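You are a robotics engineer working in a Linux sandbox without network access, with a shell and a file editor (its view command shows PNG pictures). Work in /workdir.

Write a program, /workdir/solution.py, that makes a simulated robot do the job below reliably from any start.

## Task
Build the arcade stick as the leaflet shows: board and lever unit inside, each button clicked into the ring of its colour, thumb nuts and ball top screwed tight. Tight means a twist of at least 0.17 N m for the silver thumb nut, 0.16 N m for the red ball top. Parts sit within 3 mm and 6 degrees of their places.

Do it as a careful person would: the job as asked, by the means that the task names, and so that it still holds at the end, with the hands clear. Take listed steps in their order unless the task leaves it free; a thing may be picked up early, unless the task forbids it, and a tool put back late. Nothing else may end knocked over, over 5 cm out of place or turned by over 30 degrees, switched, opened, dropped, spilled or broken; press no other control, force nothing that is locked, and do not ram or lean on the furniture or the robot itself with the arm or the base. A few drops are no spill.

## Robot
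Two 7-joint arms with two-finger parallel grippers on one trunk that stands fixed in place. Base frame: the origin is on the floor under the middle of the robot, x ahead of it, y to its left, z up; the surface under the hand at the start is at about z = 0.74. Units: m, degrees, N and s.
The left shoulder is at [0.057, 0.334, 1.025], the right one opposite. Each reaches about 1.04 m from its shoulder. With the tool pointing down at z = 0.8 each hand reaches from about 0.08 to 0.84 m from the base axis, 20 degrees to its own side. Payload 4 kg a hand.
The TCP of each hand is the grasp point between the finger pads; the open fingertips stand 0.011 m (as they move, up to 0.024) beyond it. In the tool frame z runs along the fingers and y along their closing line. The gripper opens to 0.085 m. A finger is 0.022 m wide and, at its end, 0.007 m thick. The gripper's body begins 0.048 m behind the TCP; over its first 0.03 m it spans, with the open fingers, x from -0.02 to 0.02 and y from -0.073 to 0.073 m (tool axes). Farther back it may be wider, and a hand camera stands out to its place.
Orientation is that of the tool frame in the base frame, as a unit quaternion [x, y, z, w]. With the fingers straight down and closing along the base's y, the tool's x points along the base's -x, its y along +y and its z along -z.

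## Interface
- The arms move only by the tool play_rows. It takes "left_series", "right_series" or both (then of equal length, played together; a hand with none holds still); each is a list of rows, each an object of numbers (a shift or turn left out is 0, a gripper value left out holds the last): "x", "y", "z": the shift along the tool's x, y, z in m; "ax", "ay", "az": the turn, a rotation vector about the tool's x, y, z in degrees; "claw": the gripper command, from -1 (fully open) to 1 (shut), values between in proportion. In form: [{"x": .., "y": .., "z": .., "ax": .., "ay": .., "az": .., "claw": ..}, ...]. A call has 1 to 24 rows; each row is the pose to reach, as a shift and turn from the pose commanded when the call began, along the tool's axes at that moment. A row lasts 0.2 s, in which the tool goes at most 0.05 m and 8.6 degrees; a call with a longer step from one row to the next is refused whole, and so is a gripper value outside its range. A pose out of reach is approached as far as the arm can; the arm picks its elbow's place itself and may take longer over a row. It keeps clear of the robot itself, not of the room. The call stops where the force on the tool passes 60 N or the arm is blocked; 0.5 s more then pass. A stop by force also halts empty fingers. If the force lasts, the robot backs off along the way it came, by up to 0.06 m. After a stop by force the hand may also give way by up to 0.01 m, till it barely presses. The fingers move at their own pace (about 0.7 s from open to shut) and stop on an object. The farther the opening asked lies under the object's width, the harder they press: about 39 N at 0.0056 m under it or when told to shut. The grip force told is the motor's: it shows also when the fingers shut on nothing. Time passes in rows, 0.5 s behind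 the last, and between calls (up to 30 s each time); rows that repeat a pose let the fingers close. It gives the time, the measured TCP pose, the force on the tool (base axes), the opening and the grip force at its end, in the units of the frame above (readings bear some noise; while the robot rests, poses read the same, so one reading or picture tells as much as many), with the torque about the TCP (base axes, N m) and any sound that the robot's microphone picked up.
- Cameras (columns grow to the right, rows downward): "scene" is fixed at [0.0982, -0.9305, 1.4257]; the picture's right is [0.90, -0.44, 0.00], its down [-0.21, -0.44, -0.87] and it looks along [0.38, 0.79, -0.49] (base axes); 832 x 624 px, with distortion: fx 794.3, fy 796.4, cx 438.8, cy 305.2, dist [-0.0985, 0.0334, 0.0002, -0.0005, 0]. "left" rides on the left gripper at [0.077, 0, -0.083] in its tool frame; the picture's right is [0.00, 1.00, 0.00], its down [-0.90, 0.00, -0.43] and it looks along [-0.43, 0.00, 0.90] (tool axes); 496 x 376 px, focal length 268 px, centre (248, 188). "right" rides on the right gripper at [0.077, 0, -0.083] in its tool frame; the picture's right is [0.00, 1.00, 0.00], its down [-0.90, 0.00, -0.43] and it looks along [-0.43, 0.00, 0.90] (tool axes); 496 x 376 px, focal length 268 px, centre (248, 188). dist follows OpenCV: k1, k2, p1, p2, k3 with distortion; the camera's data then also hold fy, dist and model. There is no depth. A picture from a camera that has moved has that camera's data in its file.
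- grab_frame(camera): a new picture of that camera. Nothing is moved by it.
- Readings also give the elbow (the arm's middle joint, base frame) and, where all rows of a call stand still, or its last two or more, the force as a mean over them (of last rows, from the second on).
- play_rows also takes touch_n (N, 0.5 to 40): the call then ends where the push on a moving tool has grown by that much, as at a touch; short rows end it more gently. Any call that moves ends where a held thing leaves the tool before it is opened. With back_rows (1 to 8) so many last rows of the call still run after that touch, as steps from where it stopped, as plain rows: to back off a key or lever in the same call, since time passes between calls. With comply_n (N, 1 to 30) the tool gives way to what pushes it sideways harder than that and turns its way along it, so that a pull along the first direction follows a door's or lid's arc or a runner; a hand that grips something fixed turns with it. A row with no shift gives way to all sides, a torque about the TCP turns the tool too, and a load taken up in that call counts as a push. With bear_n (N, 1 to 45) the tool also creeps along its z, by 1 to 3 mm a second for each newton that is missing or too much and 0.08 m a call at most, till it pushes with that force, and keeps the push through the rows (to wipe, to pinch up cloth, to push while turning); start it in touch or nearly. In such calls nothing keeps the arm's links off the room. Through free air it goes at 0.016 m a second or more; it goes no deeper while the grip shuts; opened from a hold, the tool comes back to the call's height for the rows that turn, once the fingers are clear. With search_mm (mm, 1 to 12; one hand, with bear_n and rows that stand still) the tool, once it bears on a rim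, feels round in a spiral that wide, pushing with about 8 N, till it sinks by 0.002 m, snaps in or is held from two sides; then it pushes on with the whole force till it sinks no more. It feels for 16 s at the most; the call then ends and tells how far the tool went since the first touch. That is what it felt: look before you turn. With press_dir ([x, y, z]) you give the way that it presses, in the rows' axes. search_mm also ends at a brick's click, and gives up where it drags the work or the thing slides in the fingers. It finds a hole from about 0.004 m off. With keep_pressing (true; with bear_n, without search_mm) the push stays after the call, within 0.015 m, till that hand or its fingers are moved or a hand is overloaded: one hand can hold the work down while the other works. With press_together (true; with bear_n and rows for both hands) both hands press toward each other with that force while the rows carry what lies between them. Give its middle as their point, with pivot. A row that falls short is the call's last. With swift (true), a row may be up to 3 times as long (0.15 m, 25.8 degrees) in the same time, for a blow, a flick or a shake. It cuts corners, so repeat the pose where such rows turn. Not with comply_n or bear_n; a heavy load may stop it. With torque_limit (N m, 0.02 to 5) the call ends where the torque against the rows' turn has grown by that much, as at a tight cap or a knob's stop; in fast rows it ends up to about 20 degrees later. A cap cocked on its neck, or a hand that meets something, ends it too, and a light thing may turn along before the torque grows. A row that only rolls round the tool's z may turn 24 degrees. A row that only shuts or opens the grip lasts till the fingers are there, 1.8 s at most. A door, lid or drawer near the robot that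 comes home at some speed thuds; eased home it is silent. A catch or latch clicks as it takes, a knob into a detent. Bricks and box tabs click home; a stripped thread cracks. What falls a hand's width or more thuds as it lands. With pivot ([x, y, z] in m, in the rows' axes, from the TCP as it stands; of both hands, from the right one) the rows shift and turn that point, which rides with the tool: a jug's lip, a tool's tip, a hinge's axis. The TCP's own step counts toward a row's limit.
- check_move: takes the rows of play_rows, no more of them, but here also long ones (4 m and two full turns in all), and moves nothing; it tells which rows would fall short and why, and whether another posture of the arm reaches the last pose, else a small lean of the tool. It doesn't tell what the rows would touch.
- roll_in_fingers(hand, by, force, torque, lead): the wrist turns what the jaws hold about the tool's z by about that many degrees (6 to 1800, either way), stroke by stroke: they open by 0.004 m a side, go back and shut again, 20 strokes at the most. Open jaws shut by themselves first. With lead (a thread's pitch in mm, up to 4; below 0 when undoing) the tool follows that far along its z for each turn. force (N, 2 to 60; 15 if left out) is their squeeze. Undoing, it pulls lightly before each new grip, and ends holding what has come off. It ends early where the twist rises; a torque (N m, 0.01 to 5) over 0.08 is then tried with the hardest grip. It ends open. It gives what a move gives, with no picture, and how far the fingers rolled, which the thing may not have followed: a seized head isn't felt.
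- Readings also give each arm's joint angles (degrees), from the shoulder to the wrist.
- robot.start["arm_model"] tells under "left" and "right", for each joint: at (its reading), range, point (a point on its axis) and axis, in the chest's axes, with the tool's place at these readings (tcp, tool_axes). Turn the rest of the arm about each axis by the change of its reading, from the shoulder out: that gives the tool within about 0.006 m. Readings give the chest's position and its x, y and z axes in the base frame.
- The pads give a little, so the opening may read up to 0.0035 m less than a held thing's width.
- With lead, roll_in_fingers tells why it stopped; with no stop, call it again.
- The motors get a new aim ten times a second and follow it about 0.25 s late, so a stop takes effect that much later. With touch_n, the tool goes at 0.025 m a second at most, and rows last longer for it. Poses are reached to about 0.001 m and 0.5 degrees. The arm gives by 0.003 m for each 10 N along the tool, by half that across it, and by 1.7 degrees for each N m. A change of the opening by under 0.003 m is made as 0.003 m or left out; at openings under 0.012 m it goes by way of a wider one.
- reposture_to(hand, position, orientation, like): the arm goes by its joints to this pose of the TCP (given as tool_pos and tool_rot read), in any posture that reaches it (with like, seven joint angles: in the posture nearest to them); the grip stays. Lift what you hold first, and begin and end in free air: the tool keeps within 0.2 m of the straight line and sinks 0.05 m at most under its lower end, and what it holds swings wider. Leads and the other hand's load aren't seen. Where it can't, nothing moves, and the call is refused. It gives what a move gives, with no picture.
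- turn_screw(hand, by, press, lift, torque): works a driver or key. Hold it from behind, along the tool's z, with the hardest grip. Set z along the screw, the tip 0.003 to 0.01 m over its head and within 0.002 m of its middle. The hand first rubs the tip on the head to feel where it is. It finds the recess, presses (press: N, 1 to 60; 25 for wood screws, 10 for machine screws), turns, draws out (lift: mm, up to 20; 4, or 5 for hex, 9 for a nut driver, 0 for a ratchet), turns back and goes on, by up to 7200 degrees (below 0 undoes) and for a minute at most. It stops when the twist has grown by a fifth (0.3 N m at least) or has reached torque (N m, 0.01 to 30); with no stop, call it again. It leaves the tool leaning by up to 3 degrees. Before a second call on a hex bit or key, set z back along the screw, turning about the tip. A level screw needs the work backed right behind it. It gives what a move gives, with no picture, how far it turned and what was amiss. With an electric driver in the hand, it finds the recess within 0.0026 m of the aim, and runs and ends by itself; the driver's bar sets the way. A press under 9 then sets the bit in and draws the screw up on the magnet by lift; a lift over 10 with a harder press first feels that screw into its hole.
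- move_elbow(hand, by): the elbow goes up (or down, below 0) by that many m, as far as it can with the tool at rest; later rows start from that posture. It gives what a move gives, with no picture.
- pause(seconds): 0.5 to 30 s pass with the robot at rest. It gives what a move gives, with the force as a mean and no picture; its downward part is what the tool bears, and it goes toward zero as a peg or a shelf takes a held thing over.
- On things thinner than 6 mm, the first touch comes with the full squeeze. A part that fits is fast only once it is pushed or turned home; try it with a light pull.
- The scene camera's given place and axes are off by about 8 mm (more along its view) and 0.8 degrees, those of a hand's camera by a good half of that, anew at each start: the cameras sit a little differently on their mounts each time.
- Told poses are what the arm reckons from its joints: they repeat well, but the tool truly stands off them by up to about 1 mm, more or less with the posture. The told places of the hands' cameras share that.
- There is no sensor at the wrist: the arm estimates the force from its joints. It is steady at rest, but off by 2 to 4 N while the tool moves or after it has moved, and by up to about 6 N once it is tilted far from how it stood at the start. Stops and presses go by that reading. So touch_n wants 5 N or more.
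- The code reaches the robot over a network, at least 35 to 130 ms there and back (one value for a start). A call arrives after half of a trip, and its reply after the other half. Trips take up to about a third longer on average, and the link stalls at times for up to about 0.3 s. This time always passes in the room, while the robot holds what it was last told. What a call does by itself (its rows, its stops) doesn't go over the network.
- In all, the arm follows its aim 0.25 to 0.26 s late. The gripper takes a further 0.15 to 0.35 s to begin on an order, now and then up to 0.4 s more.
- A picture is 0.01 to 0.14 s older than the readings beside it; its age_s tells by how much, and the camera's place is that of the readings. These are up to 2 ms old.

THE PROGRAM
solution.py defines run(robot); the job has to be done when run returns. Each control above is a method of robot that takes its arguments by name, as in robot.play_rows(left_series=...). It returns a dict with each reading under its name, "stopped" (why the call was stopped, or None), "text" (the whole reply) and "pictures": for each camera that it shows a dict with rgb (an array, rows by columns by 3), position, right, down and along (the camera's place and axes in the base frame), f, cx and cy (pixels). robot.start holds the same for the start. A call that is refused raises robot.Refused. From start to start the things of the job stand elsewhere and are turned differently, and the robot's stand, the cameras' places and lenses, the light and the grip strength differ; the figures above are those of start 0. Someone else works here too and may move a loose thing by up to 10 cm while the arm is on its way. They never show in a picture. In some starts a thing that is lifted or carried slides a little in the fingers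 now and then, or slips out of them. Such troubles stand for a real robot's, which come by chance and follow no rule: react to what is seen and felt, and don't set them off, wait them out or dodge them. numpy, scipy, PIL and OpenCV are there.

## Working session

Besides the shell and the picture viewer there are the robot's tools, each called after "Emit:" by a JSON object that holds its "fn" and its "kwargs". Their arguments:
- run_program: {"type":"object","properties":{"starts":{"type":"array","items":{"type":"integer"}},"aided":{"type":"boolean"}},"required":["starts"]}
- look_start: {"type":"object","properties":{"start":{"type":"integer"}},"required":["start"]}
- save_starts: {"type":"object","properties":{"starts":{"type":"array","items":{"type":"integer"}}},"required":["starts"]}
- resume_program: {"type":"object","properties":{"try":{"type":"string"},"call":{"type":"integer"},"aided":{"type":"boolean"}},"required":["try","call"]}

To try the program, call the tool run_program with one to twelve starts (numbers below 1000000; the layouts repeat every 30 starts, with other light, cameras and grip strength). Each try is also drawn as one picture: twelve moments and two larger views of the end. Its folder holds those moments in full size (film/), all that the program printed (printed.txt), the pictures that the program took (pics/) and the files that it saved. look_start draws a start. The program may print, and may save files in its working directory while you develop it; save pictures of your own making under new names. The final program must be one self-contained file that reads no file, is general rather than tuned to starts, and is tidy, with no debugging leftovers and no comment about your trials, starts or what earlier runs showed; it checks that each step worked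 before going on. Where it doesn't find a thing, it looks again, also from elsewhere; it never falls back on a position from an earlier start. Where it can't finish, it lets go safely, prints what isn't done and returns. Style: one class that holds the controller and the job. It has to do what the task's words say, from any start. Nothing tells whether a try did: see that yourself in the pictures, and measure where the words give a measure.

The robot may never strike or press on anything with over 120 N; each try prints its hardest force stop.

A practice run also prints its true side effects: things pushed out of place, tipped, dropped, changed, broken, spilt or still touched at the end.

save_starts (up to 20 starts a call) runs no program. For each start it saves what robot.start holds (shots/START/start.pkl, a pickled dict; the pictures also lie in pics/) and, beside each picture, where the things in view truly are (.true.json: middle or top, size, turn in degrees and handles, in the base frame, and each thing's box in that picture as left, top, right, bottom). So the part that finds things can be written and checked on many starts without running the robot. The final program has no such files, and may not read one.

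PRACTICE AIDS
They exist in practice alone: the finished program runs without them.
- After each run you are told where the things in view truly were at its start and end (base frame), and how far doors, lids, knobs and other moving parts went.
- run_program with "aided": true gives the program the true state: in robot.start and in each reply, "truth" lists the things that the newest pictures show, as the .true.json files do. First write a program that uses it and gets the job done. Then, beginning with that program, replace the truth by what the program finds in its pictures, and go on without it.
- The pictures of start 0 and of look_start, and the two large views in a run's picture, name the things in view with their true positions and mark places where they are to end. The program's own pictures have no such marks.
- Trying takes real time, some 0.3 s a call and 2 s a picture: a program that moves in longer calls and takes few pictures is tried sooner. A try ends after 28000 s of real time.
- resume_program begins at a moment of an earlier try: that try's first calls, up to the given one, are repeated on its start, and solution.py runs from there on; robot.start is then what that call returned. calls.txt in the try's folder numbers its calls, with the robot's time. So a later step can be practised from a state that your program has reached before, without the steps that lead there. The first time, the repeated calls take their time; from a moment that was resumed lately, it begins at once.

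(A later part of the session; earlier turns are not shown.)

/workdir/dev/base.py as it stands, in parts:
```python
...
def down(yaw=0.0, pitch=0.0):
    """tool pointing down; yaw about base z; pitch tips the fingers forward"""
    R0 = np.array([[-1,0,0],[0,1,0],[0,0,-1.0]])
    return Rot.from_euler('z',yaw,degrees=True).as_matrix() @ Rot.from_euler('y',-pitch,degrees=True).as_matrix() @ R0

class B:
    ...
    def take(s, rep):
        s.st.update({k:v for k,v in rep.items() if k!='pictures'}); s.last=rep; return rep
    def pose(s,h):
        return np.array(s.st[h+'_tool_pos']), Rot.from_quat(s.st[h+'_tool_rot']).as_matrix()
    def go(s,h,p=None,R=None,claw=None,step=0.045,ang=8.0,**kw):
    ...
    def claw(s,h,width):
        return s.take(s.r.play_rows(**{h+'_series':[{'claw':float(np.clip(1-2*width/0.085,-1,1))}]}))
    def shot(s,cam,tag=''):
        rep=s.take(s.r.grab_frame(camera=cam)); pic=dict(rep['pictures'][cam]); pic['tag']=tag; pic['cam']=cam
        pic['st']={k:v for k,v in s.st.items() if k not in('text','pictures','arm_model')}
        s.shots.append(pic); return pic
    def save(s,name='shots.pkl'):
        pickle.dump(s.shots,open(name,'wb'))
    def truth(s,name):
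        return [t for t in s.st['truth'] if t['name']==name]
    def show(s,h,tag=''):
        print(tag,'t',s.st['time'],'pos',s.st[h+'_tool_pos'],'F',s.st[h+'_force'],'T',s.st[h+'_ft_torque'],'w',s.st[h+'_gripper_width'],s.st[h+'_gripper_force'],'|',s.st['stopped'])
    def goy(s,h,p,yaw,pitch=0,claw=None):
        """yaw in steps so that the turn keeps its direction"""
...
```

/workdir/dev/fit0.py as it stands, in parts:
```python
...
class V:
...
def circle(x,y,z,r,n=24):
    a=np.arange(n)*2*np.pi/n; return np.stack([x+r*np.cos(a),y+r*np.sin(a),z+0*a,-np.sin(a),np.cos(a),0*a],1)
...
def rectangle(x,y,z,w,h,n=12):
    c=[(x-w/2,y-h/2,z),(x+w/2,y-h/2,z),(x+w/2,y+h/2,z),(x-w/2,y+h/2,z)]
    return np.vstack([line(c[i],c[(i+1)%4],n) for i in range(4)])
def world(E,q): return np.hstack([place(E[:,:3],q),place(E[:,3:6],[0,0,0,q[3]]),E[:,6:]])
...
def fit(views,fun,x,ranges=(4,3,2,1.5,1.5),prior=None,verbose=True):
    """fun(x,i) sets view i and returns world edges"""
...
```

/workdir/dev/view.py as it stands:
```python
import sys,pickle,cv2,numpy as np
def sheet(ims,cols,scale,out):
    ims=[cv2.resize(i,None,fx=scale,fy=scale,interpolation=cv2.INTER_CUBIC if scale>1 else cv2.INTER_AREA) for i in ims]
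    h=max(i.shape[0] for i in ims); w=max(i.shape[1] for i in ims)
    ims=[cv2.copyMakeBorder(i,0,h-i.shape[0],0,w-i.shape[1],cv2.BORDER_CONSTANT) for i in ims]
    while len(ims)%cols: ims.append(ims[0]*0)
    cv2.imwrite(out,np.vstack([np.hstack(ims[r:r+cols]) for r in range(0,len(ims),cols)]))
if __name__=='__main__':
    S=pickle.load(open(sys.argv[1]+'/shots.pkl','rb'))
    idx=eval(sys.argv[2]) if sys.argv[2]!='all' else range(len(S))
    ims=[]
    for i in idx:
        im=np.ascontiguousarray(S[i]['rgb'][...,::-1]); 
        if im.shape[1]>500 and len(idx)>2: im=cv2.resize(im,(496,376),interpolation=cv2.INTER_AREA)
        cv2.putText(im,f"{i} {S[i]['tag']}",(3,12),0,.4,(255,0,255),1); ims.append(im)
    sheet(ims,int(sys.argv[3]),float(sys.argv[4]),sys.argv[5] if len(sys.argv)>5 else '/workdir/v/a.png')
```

View /workdir/v/a.png

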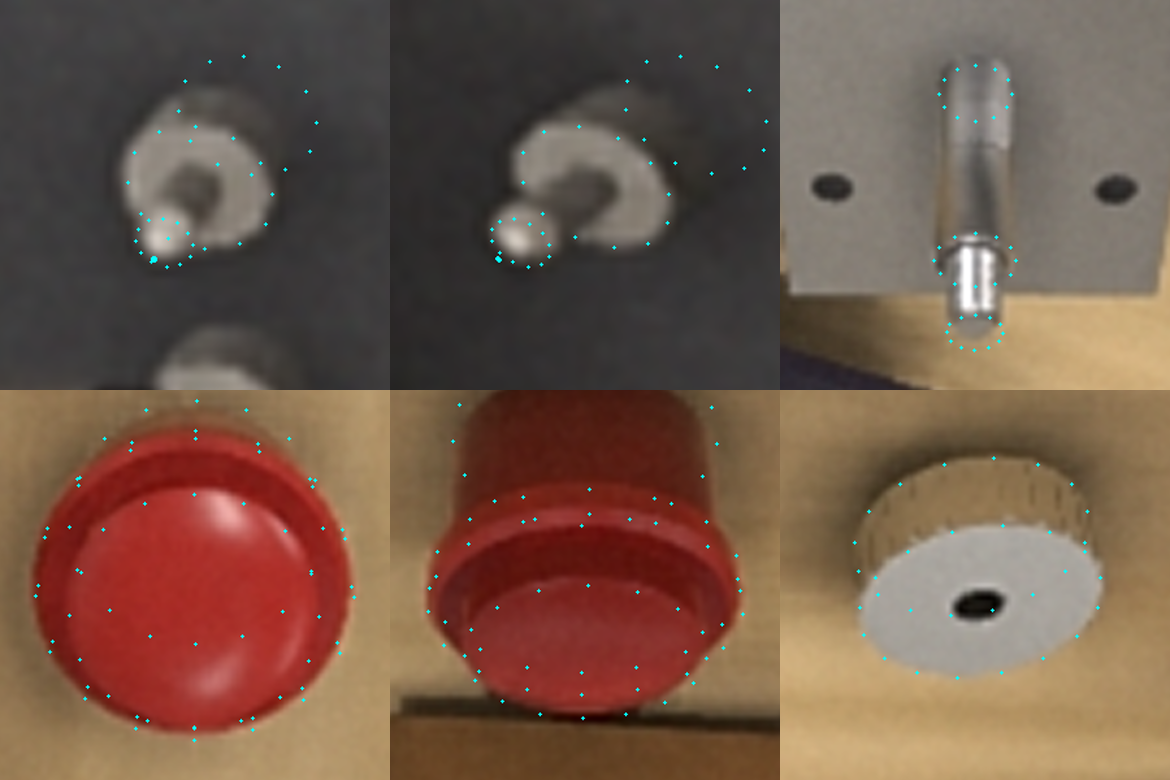

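```bash
cd /workdir
cat > dev/e3.py <<'EOF'
def place(P,q):
    c,s=np.cos(q[3]),np.sin(q[3]); return np.array(P)@np.array([[c,s,0],[-s,c,0],[0,0,1]])+np.array(q[:3])
def tip(w): return 0.0243-0.058*(1-np.sqrt(1-((w/2-0.005)/0.058)**2))
def rel(b,h,d,n=1,hold=0,**kw):
    d=b.pose(h)[1].T@np.array(d,float)
    rows=[dict(zip('xyz',map(float,d*min(i,n)/n))) for i in range(1,n+hold+1)]
    return b.take(b.r.play_rows(**{h+'_series':rows},**kw))
def fine(b,h,p,R):
    for i in range(4):
        b.go(h,p,R); e=np.array(p)-b.pose(h)[0]; ea=Rot.from_matrix(R@b.pose(h)[1].T).as_rotvec(degrees=True)
        print('   fine',np.round(e*1000,1),np.round(ea,2))
        if np.linalg.norm(e)<0.00021: break
def txt(b): 
    print('   ',[l for l in b.last['text'].split('\n') if not l.startswith(('left_','right_','chest','time','left joints','right joints'))])
CASE=[.66225,.24533,.74,np.radians(-95.27)]
def run(robot):
    b=B(robot); h='left'
    b.goy('right',[0.4,-0.35,1.0],0)
    b.goy(h,[0.45,0.25,0.80],0); b.show(h)
    for i in range(3): b.take(robot.pause(seconds=0.5)); b.show(h)
    for d in [(.0003,0,0)]*4+[(-.0003,0,0)]*4+[(0,.0003,0)]*3: rel(b,h,d); b.show(h,str(d))
    for w in (0.085,0.045,0.0):
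        b.claw(h,w); b.show(h,'claw'); b.go(h,[0.45,0.25,0.74+tip(w)+0.008]); b.show(h,'above')
        rel(b,h,[0,0,-0.016],16,touch_n=5); b.show(h,f'touch {0.74+tip(w):.4f}'); txt(b); b.take(robot.pause(seconds=0.6)); b.show(h)
        for i in range(3): rel(b,h,[0,0,0.001],1,2); b.show(h)
        rel(b,h,[0,0,0.03],1); b.shot(h,'fingers')
    # board
    b.claw(h,0.062)
    bx,by,byaw=.54184,.48544,58.34
    b.goy(h,[bx,by,0.85],byaw); fine(b,h,[bx,by,0.742+tip(0.045)],down(byaw)); b.shot(h,'board')
    b.claw(h,0.040); b.show(h,'grip'); txt(b); b.shot(h,'board')
    b.go(h,[bx,by,0.86]); b.show(h,'lifted'); b.shot(h,'board')
    P=place([.048,.0141,0],CASE)
    b.goy(h,[P[0],P[1],0.86],264.73); b.shot(h,'over')
    fine(b,h,[P[0],P[1],0.742+tip(0.045)+0.026],down(264.73)); b.shot(h,'over'); b.show(h)
    for i in range(8):
        rel(b,h,[0,0,-0.002],2,2); b.show(h,f'z {b.pose(h)[0][2]-0.742-tip(.045):.4f}'); txt(b)
        if b.st[h+'_force'][2]>25: break
    b.shot(h,'in'); b.claw(h,0.06); b.go(h,[P[0],P[1],0.86]); b.shot(h,'done')
    print(b.truth('encoder board'),P)
    b.save()
EOF
cat dev/base.py dev/e3.py > solution.py
```

```text
(no output)
```

Emit:
{"fn": "run_program", "kwargs": {"starts": [0], "aided": true}}

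```text
start 0: the program ran to its end; ended at 87 s after 74 calls; force stops 0; side effects: none; picture: runs/006_start0/film.png
truly, at the start (base frame, m): arcade stick case middle [0.662, 0.246, 0.774], turned -95.0 degrees; encoder board middle [0.542, 0.486, 0.745], turned 58.0 degrees; lever unit middle [0.551, 0.667, 0.78], turned -63.0 degrees; top panel middle [0.732, 0.568, 0.764], turned -90.0 degrees; shaft cover middle [0.524, 0.012, 0.754], turned -73.0 degrees; dust washer middle [0.688, -0.016, 0.754], turned -90.0 degrees; silver thumb nut middle [0.501, 0.394, 0.746], turned 180.0 degrees; silver thumb nut middle [0.498, 0.074, 0.746], turned 87.0 degrees; silver thumb nut middle [0.479, 0.028, 0.746], turned -56.0 degrees; silver thumb nut middle [0.679, 0.07, 0.746], turned 117.0 degrees; red arcade button middle [0.532, 0.321, 0.755], turned 169.0 degrees; yellow arcade button middle [0.426, -0.041, 0.755], turned 93.0 degrees; green arcade button middle [0.636, -0.278, 0.755], turned -26.0 degrees; blue arcade button middle [0.538, -0.034, 0.755], turned 177.0 degrees; red arcade button middle [0.501, 0.143, 0.755], turned 158.0 degrees; yellow arcade button middle [0.491, -0.264, 0.755], turned 13.0 degrees
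truly, at the end (base frame, m): arcade stick case middle [0.662, 0.246, 0.774], turned -95.0 degrees; encoder board middle [0.672, 0.197, 0.76], turned -95.0 degrees; lever unit middle [0.551, 0.667, 0.78], turned -63.0 degrees; top panel middle [0.732, 0.568, 0.764], turned -90.0 degrees; shaft cover middle [0.524, 0.012, 0.754], turned -73.0 degrees; dust washer middle [0.688, -0.016, 0.754], turned -90.0 degrees; silver thumb nut middle [0.501, 0.394, 0.746], turned 180.0 degrees; silver thumb nut middle [0.498, 0.074, 0.746], turned 87.0 degrees; silver thumb nut middle [0.479, 0.028, 0.746], turned -56.0 degrees; silver thumb nut middle [0.679, 0.07, 0.746], turned 117.0 degrees; red arcade button middle [0.532, 0.321, 0.755], turned 169.0 degrees; yellow arcade button middle [0.426, -0.041, 0.755], turned 93.0 degrees; green arcade button middle [0.636, -0.278, 0.755], turned -26.0 degrees; blue arcade button middle [0.538, -0.034, 0.755], turned 177.0 degrees; red arcade button middle [0.501, 0.143, 0.755], turned 158.0 degrees; yellow arcade button middle [0.491, -0.264, 0.755], turned 13.0 degrees
T [-0.23, 0.46, 0.11] w 0.0 27.7 | stopped in row 10 (left hand): the force on the tool changed by as much as was asked; the commanded pose now lies on the row's line, as far along as the tool got
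    ["stopped in row 10 (left hand): the force on the tool changed by as much as was asked; the commanded pose now lies on the row's line, as far along as the tool got"]
 t 45.5 pos [0.4508, 0.2509, 0.764] F [1.7, 1.0, 0.2] T [-0.23, 0.48, 0.12] w 0.0 28.0 | None
 t 46.7 pos [0.4495, 0.2503, 0.7651] F [0.2, 0.3, 0.1] T [0.05, 0.15, 0.04] w 0.0 27.9 | None
 t 48.0 pos [0.4496, 0.2504, 0.7662] F [0.4, 0.7, -0.5] T [0.0, 0.14, 0.0] w 0.0 27.8 | None
 t 49.2 pos [0.4494, 0.2502, 0.767] F [0.2, 0.0, 0.1] T [0.09, 0.11, -0.07] w 0.0 27.9 | None
   fine [-0.5  0.4 -0.1] [-0.24 -0.27  0.03]
   fine [ 0.4 -0.3  0.1] [-0.01  0.26  0.03]
   fine [ 0.1 -0.2 -0. ] [-0.07  0.36  0.03]
   fine [-0.8  0.2  0.6] [ 0.08 -0.61 -0.07]
grip t 60.1 pos [0.5426, 0.4853, 0.7634] F [-0.5, 0.1, 0.3] T [0.01, 0.1, 0.01] w 0.0446 22.3 | None
    []
lifted t 61.7 pos [0.5413, 0.4846, 0.8607] F [1.3, -0.2, -0.6] T [0.0, 0.26, 0.01] w 0.0446 22.7 | None
   fine [-0.4  0.6  0.2] [0.33 0.15 0.16]
   fine [ 0.1  0.3 -0.1] [-0.41 -0.06 -0.33]
   fine [-0.   0.4 -0. ] [ 0.23 -0.25  0.32]
   fine [-0.4 -1.   0.3] [-0.16  0.01 -0.16]
 t 72.3 pos [0.6723, 0.1972, 0.7893] F [1.5, -0.1, -0.2] T [0.02, 0.19, -0.07] w 0.0446 22.7 | None
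z 0.0240 t 73.9 pos [0.6718, 0.1972, 0.7876] F [1.4, 0.4, -1.3] T [-0.1, 0.22, 0.18] w 0.0446 22.7 | None
    []
z 0.0219 t 75.3 pos [0.6718, 0.1972, 0.7855] F [1.7, -0.2, -0.9] T [0.06, 0.33, 0.35] w 0.0446 22.5 | None
    []
z 0.0198 t 76.8 pos [0.672, 0.1968, 0.7834] F [0.7, -0.6, -0.4] T [0.05, 0.14, 0.3] w 0.0446 22.7 | None
    []
z 0.0176 t 78.3 pos [0.6719, 0.1969, 0.7812] F [-0.1, -0.8, -1.9] T [0.11, -0.03, 0.22] w 0.0446 22.7 | None
    []
z 0.0163 t 79.7 pos [0.6721, 0.1968, 0.7799] F [0.4, 0.1, -0.7] T [-0.01, 0.11, 0.18] w 0.0446 23.0 | None
    []
z 0.0152 t 81.2 pos [0.6724, 0.1969, 0.7788] F [1.0, 0.6, 1.1] T [-0.02, 0.11, 0.16] w 0.0446 23.2 | None
    []
z 0.0151 t 82.7 pos [0.6726, 0.1968, 0.7787] F [0.0, 1.2, 4.1] T [-0.24, 0.18, 0.16] w 0.0446 22.1 | None
    []
z 0.0150 t 84.1 pos [0.6725, 0.1968, 0.7786] F [-0.4, 0.4, 6.3] T [0.13, 0.04, 0.26] w 0.0446 21.9 | None
    []
[{'name': 'encoder board', 'centre': [0.672, 0.197, 0.76], 'size': [0.096, 0.045, 0.011], 'yaw': -95.0, 'tilt': 0, 'foot_top_z': [0.755, 0.766]}] [0.67188164 0.19623783 0.74      ]
```

```bash
cd /workdir; R=$(ls -d runs/*/ | tail -1); head -46 $R/printed.txt | cut -c1-190
```

```text
 t 4.1 pos [0.4493, 0.2493, 0.7995] F [1.8, 0.5, 0.6] T [-0.08, 0.27, 0.17] w 0.0853 0.1 | None
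 t 5.2 pos [0.4496, 0.2495, 0.7999] F [1.9, 0.5, 0.6] T [-0.08, 0.31, 0.15] w 0.0853 0.1 | None
 t 6.4 pos [0.4495, 0.2495, 0.7998] F [1.9, 0.5, 0.6] T [-0.07, 0.3, 0.14] w 0.0853 0.1 | None
 t 7.6 pos [0.4495, 0.2495, 0.7998] F [1.9, 0.5, 0.6] T [-0.08, 0.31, 0.15] w 0.0853 0.1 | None
(0.0003, 0, 0) t 8.4 pos [0.4504, 0.2487, 0.7998] F [1.7, 0.4, -0.5] T [-0.15, 0.33, 0.15] w 0.0853 0.1 | None
(0.0003, 0, 0) t 9.3 pos [0.4504, 0.2488, 0.7998] F [1.7, 0.4, -0.5] T [-0.12, 0.3, 0.18] w 0.0853 0.0 | None
(0.0003, 0, 0) t 10.2 pos [0.451, 0.25, 0.8] F [1.8, -0.2, -0.8] T [-0.02, 0.31, 0.1] w 0.0853 0.1 | None
(0.0003, 0, 0) t 11.0 pos [0.4516, 0.2493, 0.7998] F [2.2, 0.6, 0.5] T [-0.09, 0.35, 0.02] w 0.0853 0.0 | None
(-0.0003, 0, 0) t 11.9 pos [0.4516, 0.2494, 0.7999] F [2.2, 0.7, 0.5] T [-0.09, 0.36, 0.0] w 0.0853 0.0 | None
(-0.0003, 0, 0) t 12.8 pos [0.4507, 0.2501, 0.8] F [1.8, 0.1, -0.5] T [-0.05, 0.27, 0.04] w 0.0853 0.1 | None
(-0.0003, 0, 0) t 13.6 pos [0.4507, 0.25, 0.7999] F [1.8, 0.0, -0.5] T [-0.02, 0.28, 0.04] w 0.0853 0.1 | None
(-0.0003, 0, 0) t 14.4 pos [0.4503, 0.2491, 0.7999] F [1.1, 1.3, -0.7] T [-0.15, 0.21, 0.07] w 0.0853 0.1 | None
(0, 0.0003, 0) t 15.3 pos [0.4509, 0.25, 0.8002] F [0.7, 0.7, -0.1] T [-0.09, 0.23, -0.02] w 0.0853 0.0 | None
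(0, 0.0003, 0) t 16.1 pos [0.4507, 0.2499, 0.8] F [0.8, 0.7, -0.1] T [-0.1, 0.22, -0.02] w 0.0853 0.1 | None
(0, 0.0003, 0) t 17.0 pos [0.4499, 0.2503, 0.7998] F [0.1, 1.1, -0.4] T [-0.08, 0.08, 0.02] w 0.0853 0.0 | None
claw t 17.9 pos [0.4499, 0.2502, 0.7997] F [0.2, 1.1, -0.4] T [-0.09, 0.07, 0.01] w 0.0853 0.1 | None
above t 18.7 pos [0.4498, 0.2496, 0.7587] F [-1.1, -0.7, 0.7] T [0.05, -0.07, 0.23] w 0.0853 0.0 | None
touch 0.7505 t 21.7 pos [0.4502, 0.2502, 0.7507] F [1.9, 0.9, 0.2] T [-0.19, 0.32, 0.2] w 0.0853 0.2 | stopped in row 12 (left hand): the force on the tool changed by as much as was asked; t
    ["stopped in row 12 (left hand): the force on the tool changed by as much as was asked; the commanded pose now lies on the row's line, as far along as the tool got"]
 t 22.9 pos [0.4503, 0.2502, 0.7508] F [1.7, 0.6, -0.1] T [-0.2, 0.34, 0.18] w 0.0853 0.3 | None
 t 24.2 pos [0.4503, 0.2503, 0.752] F [1.2, -1.0, 0.6] T [0.08, 0.25, 0.1] w 0.0853 0.0 | None
 t 25.5 pos [0.4503, 0.2503, 0.753] F [0.2, -0.9, -1.3] T [0.08, 0.07, 0.05] w 0.0853 0.0 | None
 t 26.8 pos [0.4503, 0.2503, 0.7539] F [0.2, -0.3, -1.4] T [0.02, 0.1, 0.06] w 0.0853 0.0 | None
claw t 29.3 pos [0.4496, 0.2503, 0.7837] F [0.1, 0.0, 0.5] T [0.06, 0.01, -0.13] w 0.0454 0.0 | None
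above t 30.2 pos [0.4501, 0.2498, 0.7696] F [1.1, 1.1, -0.3] T [-0.12, 0.24, 0.15] w 0.0454 0.1 | None
touch 0.7616 t 33.0 pos [0.4507, 0.2499, 0.7618] F [0.2, 0.6, 0.9] T [-0.04, 0.02, 0.15] w 0.0454 0.1 | stopped in row 11 (left hand): the force on the tool changed by as much as was asked; 
    ["stopped in row 11 (left hand): the force on the tool changed by as much as was asked; the commanded pose now lies on the row's line, as far along as the tool got"]
 t 34.2 pos [0.4508, 0.2499, 0.7619] F [0.0, 0.5, 0.5] T [-0.03, 0.03, 0.13] w 0.0454 0.0 | None
 t 35.6 pos [0.4508, 0.2497, 0.7629] F [-0.2, 0.1, 0.1] T [0.13, -0.04, 0.08] w 0.0454 0.0 | None
 t 36.8 pos [0.4507, 0.2498, 0.7637] F [0.4, -0.4, 0.0] T [0.15, 0.1, 0.0] w 0.0454 0.1 | None
 t 38.1 pos [0.4509, 0.25, 0.7648] F [0.0, -0.4, -0.4] T [0.12, 0.09, 0.03] w 0.0454 0.0 | None
claw t 40.7 pos [0.4508, 0.2494, 0.7951] F [-0.6, 0.3, -1.5] T [-0.01, 0.0, 0.01] w 0.0 27.7 | None
above t 41.5 pos [0.4496, 0.2506, 0.7712] F [1.2, 0.4, -0.5] T [-0.06, 0.24, 0.23] w 0.0 27.6 | None
touch 0.7641 t 44.2 pos [0.4506, 0.2508, 0.764] F [1.6, 1.0, 0.3] T [-0.23, 0.46, 0.11] w 0.0 27.7 | stopped in row 10 (left hand): the force on the tool changed by as much as was asked; the
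    ["stopped in row 10 (left hand): the force on the tool changed by as much as was asked; the commanded pose now lies on the row's line, as far along as the tool got"]
 t 45.5 pos [0.4508, 0.2509, 0.764] F [1.7, 1.0, 0.2] T [-0.23, 0.48, 0.12] w 0.0 28.0 | None
 t 46.7 pos [0.4495, 0.2503, 0.7651] F [0.2, 0.3, 0.1] T [0.05, 0.15, 0.04] w 0.0 27.9 | None
 t 48.0 pos [0.4496, 0.2504, 0.7662] F [0.4, 0.7, -0.5] T [0.0, 0.14, 0.0] w 0.0 27.8 | None
 t 49.2 pos [0.4494, 0.2502, 0.767] F [0.2, 0.0, 0.1] T [0.09, 0.11, -0.07] w 0.0 27.9 | None
   fine [-0.5  0.4 -0.1] [-0.24 -0.27  0.03]
   fine [ 0.4 -0.3  0.1] [-0.01  0.26  0.03]
   fine [ 0.1 -0.2 -0. ] [-0.07  0.36  0.03]
   fine [-0.8  0.2  0.6] [ 0.08 -0.61 -0.07]
grip t 60.1 pos [0.5426, 0.4853, 0.7634] F [-0.5, 0.1, 0.3] T [0.01, 0.1, 0.01] w 0.0446 22.3 | None
    []
lifted t 61.7 pos [0.5413, 0.4846, 0.8607] F [1.3, -0.2, -0.6] T [0.0, 0.26, 0.01] w 0.0446 22.7 | None
```

```bash
cd /workdir
python3 - <<'EOF'
import json,numpy as np
for i in range(30):
    T=json.load(open(f'shots/{i}/pics/000_scene.true.json'))['things']
    c=[t for t in T if t['name']=='arcade stick case'][0]; a=np.radians(c['yaw']); R=np.array([[np.cos(a),-np.sin(a)],[np.sin(a),np.cos(a)]])
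    st=np.array([(sx*.123,sy*.078) for sx in(1,-1) for sy in (1,-1)])@R.T+c['centre'][:2]
    dl=np.linalg.norm(st-[.06,.33],axis=1); dr=np.linalg.norm(st-[.06,-.33],axis=1)
    p=[t for t in T if t['name']=='top panel'][0]
    print(i,c['centre'][:2],'L',dl.max().round(3),'best',np.minimum(dl,dr).max().round(3),'panel',np.linalg.norm(np.array(p['centre'][:2])-[.06,.33]).round(3),end=' | ' if i%2==0 else '\n')
EOF
python3 - <<'EOF'
s=open('/workdir/dev/e3.py').read()
open('/workdir/dev/h.py','w').write(s.split('def run(')[0].replace("        print('   fine'","        if 0: print('   fine'").replace("range(4):\n        b.go(h,p,R); e","range(3):\n        b.go(h,p,R); e").replace('0.00021','0.0005').replace("    print('   ',[l for l in b.last['text'].split('\\n') if not l.startswith(('left_','right_','chest','time','left joints','right joints'))])","    t=[l for l in b.last['text'].split('\\n') if not l.startswith(('left_','right_','chest','time','left joints','right joints'))]\n    if t: print('   ',t)"))
EOF
cat > dev/e4.py <<'EOF'
def run(robot):
    b=B(robot); h='left'; b.yaw={'left':264.73}
    lx,ly,lyaw=.55128,.66706,-63.49+270
    b.claw(h,0.07); b.goy(h,[.6,.3,.93],lyaw); b.goy(h,[lx,ly,.93],lyaw)
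    z=0.74+0.028+tip(.054)
    fine(b,h,[lx,ly,z],down(lyaw)); b.claw(h,.047); b.show(h,'grip'); b.shot(h,'lever')
    b.go(h,[lx,ly,.92]); b.show(h,'lifted'); b.shot('scene')
    P=place([-.078,-.008,0],CASE); yaw=-95.27+270
    b.goy(h,[P[0],P[1],0.92],yaw)
    fine(b,h,[P[0],P[1],z+.02],down(yaw)); b.shot(h,'over'); b.show(h)
    for i in range(8):
        rel(b,h,[0,0,-0.002],2,2); b.show(h,f'z {b.pose(h)[0][2]-z:.4f}'); txt(b)
        if b.st[h+'_force'][2]>15: break
    b.shot(h,'in'); b.claw(h,0.064); b.go(h,[P[0],P[1],0.90]); b.shot(h,'done')
    print(b.truth('lever unit'),P)
    # drag the case by its near wall
    P=place([0,-.09,0],CASE); yaw=-95.27+180
    b.claw(h,.03); b.goy(h,[P[0],P[1],.90],yaw); fine(b,h,[P[0],P[1],.775+tip(.01)],down(yaw)); b.claw(h,0); b.show(h,'wall')
    for i in range(3):
        rel(b,h,[-.02,0,0],4); b.show(h,'drag'); txt(b)
    b.claw(h,.03); rel(b,h,[0,0,.09],2); b.shot(h,'case'); b.shot('scene')
    print(b.truth('arcade stick case'))
    b.save()
EOF
cat dev/base.py dev/h.py dev/e4.py > solution.py
```

```text
0 [0.662, 0.246] L 0.702 best 0.702 panel 0.713 | 1 [0.573, 0.195] L 0.649 best 0.649 panel 0.573
2 [0.607, 0.258] L 0.664 best 0.664 panel 0.607 | 3 [0.68, 0.147] L 0.748 best 0.748 panel 0.65
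4 [0.588, 0.114] L 0.694 best 0.686 panel 0.594 | 5 [0.696, 0.186] L 0.754 best 0.754 panel 0.683
6 [0.634, 0.272] L 0.675 best 0.675 panel 0.642 | 7 [0.624, 0.165] L 0.705 best 0.705 panel 0.635
8 [0.649, 0.235] L 0.703 best 0.703 panel 0.643 | 9 [0.556, 0.266] L 0.616 best 0.616 panel 0.554
10 [0.675, 0.201] L 0.724 best 0.724 panel 0.714 | 11 [0.614, 0.283] L 0.661 best 0.661 panel 0.646
12 [0.544, 0.221] L 0.614 best 0.614 panel 0.532 | 13 [0.65, 0.181] L 0.727 best 0.727 panel 0.638
14 [0.629, 0.122] L 0.723 best 0.718 panel 0.618 | 15 [0.584, 0.264] L 0.634 best 0.634 panel 0.539
16 [0.62, 0.207] L 0.687 best 0.687 panel 0.577 | 17 [0.583, 0.151] L 0.676 best 0.676 panel 0.534
18 [0.569, 0.323] L 0.605 best 0.605 panel 0.607 | 19 [0.59, 0.113] L 0.699 best 0.692 panel 0.58
20 [0.559, 0.182] L 0.649 best 0.649 panel 0.546 | 21 [0.526, 0.257] L 0.588 best 0.588 panel 0.526
22 [0.676, 0.164] L 0.755 best 0.755 panel 0.685 | 23 [0.614, 0.142] L 0.703 best 0.703 panel 0.632
24 [0.627, 0.09] L 0.74 best 0.71 panel 0.616 | 25 [0.587, 0.199] L 0.663 best 0.663 panel 0.542
26 [0.625, 0.144] L 0.713 best 0.713 panel 0.575 | 27 [0.627, 0.201] L 0.686 best 0.686 panel 0.63
28 [0.56, 0.223] L 0.617 best 0.617 panel 0.567 | 29 [0.615, 0.14] L 0.705 best 0.705 panel 0.616
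```

Emit:
{"fn": "resume_program", "kwargs": {"try": "runs/006_start0", "call": 74, "aided": true}}

```text
start 0: the program ran to its end; ended at 139 s after 40 calls; force stops 0; side effects: none; picture: runs/007_start0/film.png
truly, at the start (base frame, m): arcade stick case middle [0.662, 0.246, 0.774], turned -95.0 degrees; encoder board middle [0.542, 0.486, 0.745], turned 58.0 degrees; lever unit middle [0.551, 0.667, 0.78], turned -63.0 degrees; top panel middle [0.732, 0.568, 0.764], turned -90.0 degrees; shaft cover middle [0.524, 0.012, 0.754], turned -73.0 degrees; dust washer middle [0.688, -0.016, 0.754], turned -90.0 degrees; silver thumb nut middle [0.501, 0.394, 0.746], turned 180.0 degrees; silver thumb nut middle [0.498, 0.074, 0.746], turned 87.0 degrees; silver thumb nut middle [0.479, 0.028, 0.746], turned -56.0 degrees; silver thumb nut middle [0.679, 0.07, 0.746], turned 117.0 degrees; red arcade button middle [0.532, 0.321, 0.755], turned 169.0 degrees; yellow arcade button middle [0.426, -0.041, 0.755], turned 93.0 degrees; green arcade button middle [0.636, -0.278, 0.755], turned -26.0 degrees; blue arcade button middle [0.538, -0.034, 0.755], turned 177.0 degrees; red arcade button middle [0.501, 0.143, 0.755], turned 158.0 degrees; yellow arcade button middle [0.491, -0.264, 0.755], turned 13.0 degrees
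truly, at the end (base frame, m): arcade stick case middle [0.61, 0.247, 0.774], turned -95.0 degrees; encoder board middle [0.62, 0.198, 0.76], turned -95.0 degrees; lever unit middle [0.609, 0.325, 0.79], turned -95.0 degrees; top panel middle [0.732, 0.568, 0.764], turned -90.0 degrees; shaft cover middle [0.524, 0.012, 0.754], turned -73.0 degrees; dust washer middle [0.688, -0.016, 0.754], turned -90.0 degrees; silver thumb nut middle [0.501, 0.394, 0.746], turned 180.0 degrees; silver thumb nut middle [0.498, 0.074, 0.746], turned 87.0 degrees; silver thumb nut middle [0.479, 0.028, 0.746], turned -56.0 degrees; silver thumb nut middle [0.679, 0.07, 0.746], turned 117.0 degrees; red arcade button middle [0.503, 0.323, 0.755], turned 163.0 degrees; yellow arcade button middle [0.426, -0.041, 0.755], turned 93.0 degrees; green arcade button middle [0.636, -0.278, 0.755], turned -26.0 degrees; blue arcade button middle [0.538, -0.034, 0.755], turned 177.0 degrees; red arcade button middle [0.488, 0.144, 0.755], turned 162.0 degrees; yellow arcade button middle [0.491, -0.264, 0.755], turned 13.0 degrees
grip t 98.5 pos [0.5516, 0.6673, 0.7887] F [-0.4, 1.3, -1.5] T [-0.28, -0.09, 0.05] w 0.054 38.4 | None
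lifted t 100.3 pos [0.5516, 0.6673, 0.9195] F [1.2, -0.5, -0.5] T [0.14, 0.15, 0.04] w 0.054 38.2 | None
 t 106.2 pos [0.6622, 0.3229, 0.8087] F [0.4, 1.1, -3.0] T [-0.2, 0.16, 0.04] w 0.054 38.6 | None
z 0.0180 t 107.8 pos [0.6621, 0.3231, 0.806] F [0.0, 0.1, -2.6] T [0.01, 0.16, 0.22] w 0.054 38.4 | None
z 0.0156 t 109.3 pos [0.6621, 0.323, 0.8036] F [-0.6, 1.0, -1.8] T [-0.06, 0.02, 0.24] w 0.054 38.5 | None
z 0.0140 t 110.7 pos [0.6618, 0.3239, 0.802] F [1.6, 1.8, -1.2] T [0.16, 0.06, 0.4] w 0.054 38.7 | None
z 0.0130 t 112.2 pos [0.6618, 0.3237, 0.801] F [1.7, 2.7, -0.8] T [0.13, 0.06, 0.35] w 0.054 38.1 | None
z 0.0107 t 113.7 pos [0.6616, 0.3239, 0.7987] F [2.3, 2.0, -0.2] T [0.23, 0.17, 0.4] w 0.054 38.7 | None
z 0.0106 t 115.1 pos [0.6617, 0.324, 0.7986] F [1.2, 2.1, 3.1] T [0.17, 0.29, 0.38] w 0.054 38.3 | None
z 0.0105 t 116.6 pos [0.6619, 0.3241, 0.7985] F [0.5, 2.2, 6.1] T [0.11, 0.48, 0.39] w 0.054 38.7 | None
z 0.0105 t 118.2 pos [0.6621, 0.324, 0.7985] F [-0.6, 3.1, 10.0] T [-0.3, 0.48, 0.35] w 0.054 38.1 | None
[{'name': 'lever unit', 'centre': [0.662, 0.324, 0.79], 'size': [0.054, 0.084, 0.08], 'yaw': -96.0, 'tilt': 0, 'foot_top_z': [0.75, 0.83]}] [0.66144806 0.32373508 0.74      ]
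wall t 131.2 pos [0.5729, 0.2542, 0.7984] F [3.4, -0.2, -0.8] T [0.0, 0.73, 0.3] w 0.0101 39.2 | None
drag t 132.7 pos [0.5595, 0.2544, 0.7987] F [11.1, -0.4, -0.9] T [0.48, 0.21, 0.15] w 0.0101 39.0 | None
drag t 134.1 pos [0.5397, 0.2544, 0.7989] F [11.4, 1.0, -1.0] T [0.33, 0.1, 0.29] w 0.0101 38.4 | None
drag t 135.6 pos [0.5199, 0.2548, 0.799] F [10.1, -1.6, -0.7] T [0.54, -0.1, 0.13] w 0.0101 38.9 | None
[{'name': 'arcade stick case', 'centre': [0.61, 0.247, 0.774], 'size': [0.28, 0.19, 0.068], 'yaw': -95.0, 'tilt': 0, 'foot_top_z': [0.74, 0.808]}]
```

```bash
cd /workdir
cat > dev/e5.py <<'EOF'
import sys; sys.path.insert(0,'/workdir/dev')
import fit0 as F
M0=np.load('/workdir/dev/mount0.npy')
def pol(E,p): return np.hstack([E,np.full((len(E),1),p)])
HOLES=np.array([(-8,6),(-8,-33),(31,20),(31,-19),(70,20),(70,-19),(109,16),(109,-23),(-8,68),(31,68)])*1e-3
RING=np.vstack([pol(F.circle(*h,0,.019 if i<8 else .016),-1) for i,h in enumerate(HOLES)]+[pol(F.circle(*h,0,.015 if i<8 else .012),1) for i,h in enumerate(HOLES)])
def run(robot):
    b=B(robot); h='left'; b.yaw={'left':84.73}
    b.claw(h,.085)
    vs=[]
    for p,y in (([.61,.30,.88],85),([.62,.30,.88],5)):
        b.goy(h,p,y); b.take(robot.pause(seconds=.5)); vs.append(F.V(b.shot(h,'case'),M0))
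    dots=np.vstack([pol(F.circle(-.078+a*.019,-.008+c*.019,0,.0028,16),1) for a in(1,-1) for c in (1,-1)])
    inn=pol(F.rectangle(0,0,0,.26,.17),0); inn=inn[(np.abs(inn[:,:2])<[.11,.065]).any(1)]
    q=F.fit(vs,lambda x,i:F.world(np.vstack([inn,pol(F.rectangle(0,0,0,.28,.19),0)]),x),[.610,.2465,.7917,np.radians(-95)]); print(q,np.degrees(q[3]))
    PAN=[.73217,.56808,.767,np.radians(-90.39)]
    G=place([-.008,-.0135,0],PAN); yaw=-90.39+180
    b.claw(h,.032); b.goy(h,[G[0]-.03,G[1],.88],yaw); fine(b,h,[G[0],G[1],.772+tip(.032)],down(yaw)); b.shot(h,'holes'); b.show(h)
    rel(b,h,[0,0,-.018],12,touch_n=5); b.show(h,f'tip z {b.pose(h)[0][2]-tip(.032):.4f}'); b.shot(h,'holes')
    if b.last['stopped']: rel(b,h,[0,0,.001])
    b.claw(h,0.0); b.show(h,'grip'); z0=b.pose(h)[0][2]
    rel(b,h,[0,0,.02],3); b.show(h,'lift'); b.shot(h,'held')
    rel(b,h,[-.06,0,.07],6); b.show(h,'lift'); b.shot(h,'held'); b.shot('scene')
    T=place([-.008,-.0135,0],q); yaw=np.degrees(q[3])+180
    b.go(h,[T[0],T[1],z0+.09],down(yaw),step=.02); b.shot('scene'); b.shot(h,'held'); print(b.truth('top panel'))
    zs=z0+0.030
    b.go(h,[T[0],T[1],zs+.02],down(yaw),step=.01); fine(b,h,[T[0],T[1],zs+.02],down(yaw)); b.shot(h,'held'); print(b.truth('top panel'),T,b.pose(h)[0])
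    for i in range(14):
        rel(b,h,[0,0,-0.002],2,2); b.show(h,f'z {b.pose(h)[0][2]-zs:.4f}'); txt(b)
        if b.st[h+'_force'][2]>10: break
    b.shot(h,'in'); b.claw(h,0.031); rel(b,h,[0,0,.08],4); b.shot(h,'done')
    b.claw(h,.085); b.goy(h,[.66,.56,.88],30); b.shot(h,'support');  b.goy(h,[.70,.62,.88],90); b.shot(h,'support')
    b.save()
EOF
cat dev/base.py dev/h.py dev/e5.py > solution.py
```

```text
(no output)
```

Emit:
{"fn": "resume_program", "kwargs": {"try": "runs/007_start0", "call": 114, "aided": true}}

```text
start 0: the program ran to its end; ended at 203 s after 52 calls; force stops 0; side effects: none; picture: runs/008_start0/film.png
truly, at the start (base frame, m): arcade stick case middle [0.662, 0.246, 0.774], turned -95.0 degrees; encoder board middle [0.542, 0.486, 0.745], turned 58.0 degrees; lever unit middle [0.551, 0.667, 0.78], turned -63.0 degrees; top panel middle [0.732, 0.568, 0.764], turned -90.0 degrees; shaft cover middle [0.524, 0.012, 0.754], turned -73.0 degrees; dust washer middle [0.688, -0.016, 0.754], turned -90.0 degrees; silver thumb nut middle [0.501, 0.394, 0.746], turned 180.0 degrees; silver thumb nut middle [0.498, 0.074, 0.746], turned 87.0 degrees; silver thumb nut middle [0.479, 0.028, 0.746], turned -56.0 degrees; silver thumb nut middle [0.679, 0.07, 0.746], turned 117.0 degrees; red arcade button middle [0.532, 0.321, 0.755], turned 169.0 degrees; yellow arcade button middle [0.426, -0.041, 0.755], turned 93.0 degrees; green arcade button middle [0.636, -0.278, 0.755], turned -26.0 degrees; blue arcade button middle [0.538, -0.034, 0.755], turned 177.0 degrees; red arcade button middle [0.501, 0.143, 0.755], turned 158.0 degrees; yellow arcade button middle [0.491, -0.264, 0.755], turned 13.0 degrees
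truly, at the end (base frame, m): arcade stick case middle [0.61, 0.247, 0.774], turned -95.0 degrees; lever unit middle [0.609, 0.326, 0.79], turned -95.0 degrees; top panel middle [0.61, 0.246, 0.794], turned -95.0 degrees; shaft cover middle [0.524, 0.012, 0.754], turned -73.0 degrees; dust washer middle [0.688, -0.016, 0.754], turned -90.0 degrees; silver thumb nut middle [0.501, 0.394, 0.746], turned 180.0 degrees; silver thumb nut middle [0.498, 0.074, 0.746], turned 87.0 degrees; silver thumb nut middle [0.479, 0.028, 0.746], turned -56.0 degrees; silver thumb nut middle [0.679, 0.07, 0.746], turned 117.0 degrees; red arcade button middle [0.503, 0.323, 0.755], turned 163.0 degrees; yellow arcade button middle [0.426, -0.041, 0.755], turned 93.0 degrees; green arcade button middle [0.636, -0.278, 0.755], turned -26.0 degrees; blue arcade button middle [0.538, -0.034, 0.755], turned 177.0 degrees; red arcade button middle [0.487, 0.144, 0.755], turned 162.0 degrees; yellow arcade button middle [0.491, -0.264, 0.755], turned 13.0 degrees; green arcade button middle [0.665, -0.117, 0.755], turned 12.0 degrees
n 89 mad 0.268
[ 0.60959086  0.2467987   0.79156241 -1.65980196] -95.09964705507132
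 t 154.5 pos [0.7191, 0.5752, 0.7946] F [-0.1, -0.5, 0.2] T [0.15, 0.07, 0.12] w 0.0324 0.1 | None
tip z 0.7534 t 157.7 pos [0.7186, 0.5759, 0.7766] F [0.6, 0.8, -0.8] T [-0.07, 0.25, 0.27] w 0.0324 0.1 | None
grip t 159.1 pos [0.7187, 0.5759, 0.7771] F [0.2, 1.1, -0.1] T [-0.28, 0.26, 0.24] w 0.0086 38.8 | None
lift t 160.4 pos [0.7192, 0.5754, 0.7968] F [2.7, 1.4, -2.2] T [-0.09, 0.54, -0.01] w 0.0086 38.9 | None
lift t 162.4 pos [0.6585, 0.5763, 0.8675] F [0.4, 0.3, -4.9] T [0.13, 0.2, 0.05] w 0.0086 38.9 | None
[{'name': 'top panel', 'centre': [0.609, 0.247, 0.853], 'size': [0.28, 0.19, 0.005], 'yaw': -95.0, 'tilt': 1, 'foot_top_z': [0.849, 0.858]}]
[{'name': 'top panel', 'centre': [0.61, 0.248, 0.815], 'size': [0.28, 0.19, 0.005], 'yaw': -95.0, 'tilt': 1, 'foot_top_z': [0.811, 0.819]}] [0.5968554  0.25596702 0.79156241] [0.5972 0.2565 0.8276]
z 0.0184 t 172.9 pos [0.5971, 0.2566, 0.8255] F [1.0, -0.3, -2.0] T [0.11, 0.25, 0.16] w 0.0086 38.9 | None
z 0.0156 t 174.4 pos [0.5969, 0.2556, 0.8227] F [0.8, 1.0, -2.9] T [-0.04, 0.31, 0.27] w 0.0086 39.0 | None
z 0.0135 t 175.8 pos [0.5969, 0.2558, 0.8206] F [0.6, 0.2, -2.6] T [0.03, 0.24, 0.24] w 0.0086 38.8 | None
z 0.0119 t 177.3 pos [0.5968, 0.2557, 0.819] F [0.7, 0.3, -2.8] T [-0.02, 0.32, 0.25] w 0.0086 38.2 | None
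z 0.0099 t 178.7 pos [0.5966, 0.2561, 0.817] F [0.0, 0.5, -3.3] T [-0.05, 0.07, 0.22] w 0.0086 39.4 | None
z 0.0079 t 180.3 pos [0.5965, 0.2562, 0.815] F [0.6, 0.8, -2.5] T [-0.07, 0.2, 0.31] w 0.0086 38.9 | None
z 0.0060 t 181.8 pos [0.5969, 0.2562, 0.8131] F [-0.1, 0.9, -2.3] T [-0.12, 0.09, 0.16] w 0.0086 39.1 | None
z 0.0039 t 183.2 pos [0.5969, 0.2561, 0.811] F [1.0, -0.4, -2.7] T [0.03, 0.27, 0.18] w 0.0086 39.1 | None
z 0.0023 t 184.7 pos [0.5972, 0.2562, 0.8094] F [1.6, 0.1, -2.1] T [0.13, 0.34, 0.29] w 0.0086 39.0 | None
z 0.0004 t 186.1 pos [0.5967, 0.2564, 0.8075] F [0.6, 0.9, -1.5] T [-0.18, 0.16, 0.33] w 0.0086 38.8 | None
z -0.0001 t 187.6 pos [0.5973, 0.2563, 0.807] F [2.2, 1.7, 0.9] T [-0.37, 0.35, 0.23] w 0.0086 39.2 | None
z -0.0001 t 189.0 pos [0.5973, 0.2563, 0.807] F [-0.1, 2.5, 6.2] T [-0.31, 0.31, 0.18] w 0.0086 38.9 | None
z -0.0015 t 190.6 pos [0.5967, 0.256, 0.8056] F [-1.3, 2.7, 7.0] T [-0.39, 0.08, 0.2] w 0.0086 39.0 | None
z -0.0015 t 192.2 pos [0.5967, 0.2559, 0.8056] F [-2.5, 3.3, 11.5] T [-0.41, 0.3, 0.21] w 0.0086 38.9 | None
```

```bash
cd /workdir
python3 dev/view.py runs/008_start0 "[5,9,11,12,13,8]" 3 1.2 v/a.png
```

```text
(no output)
```

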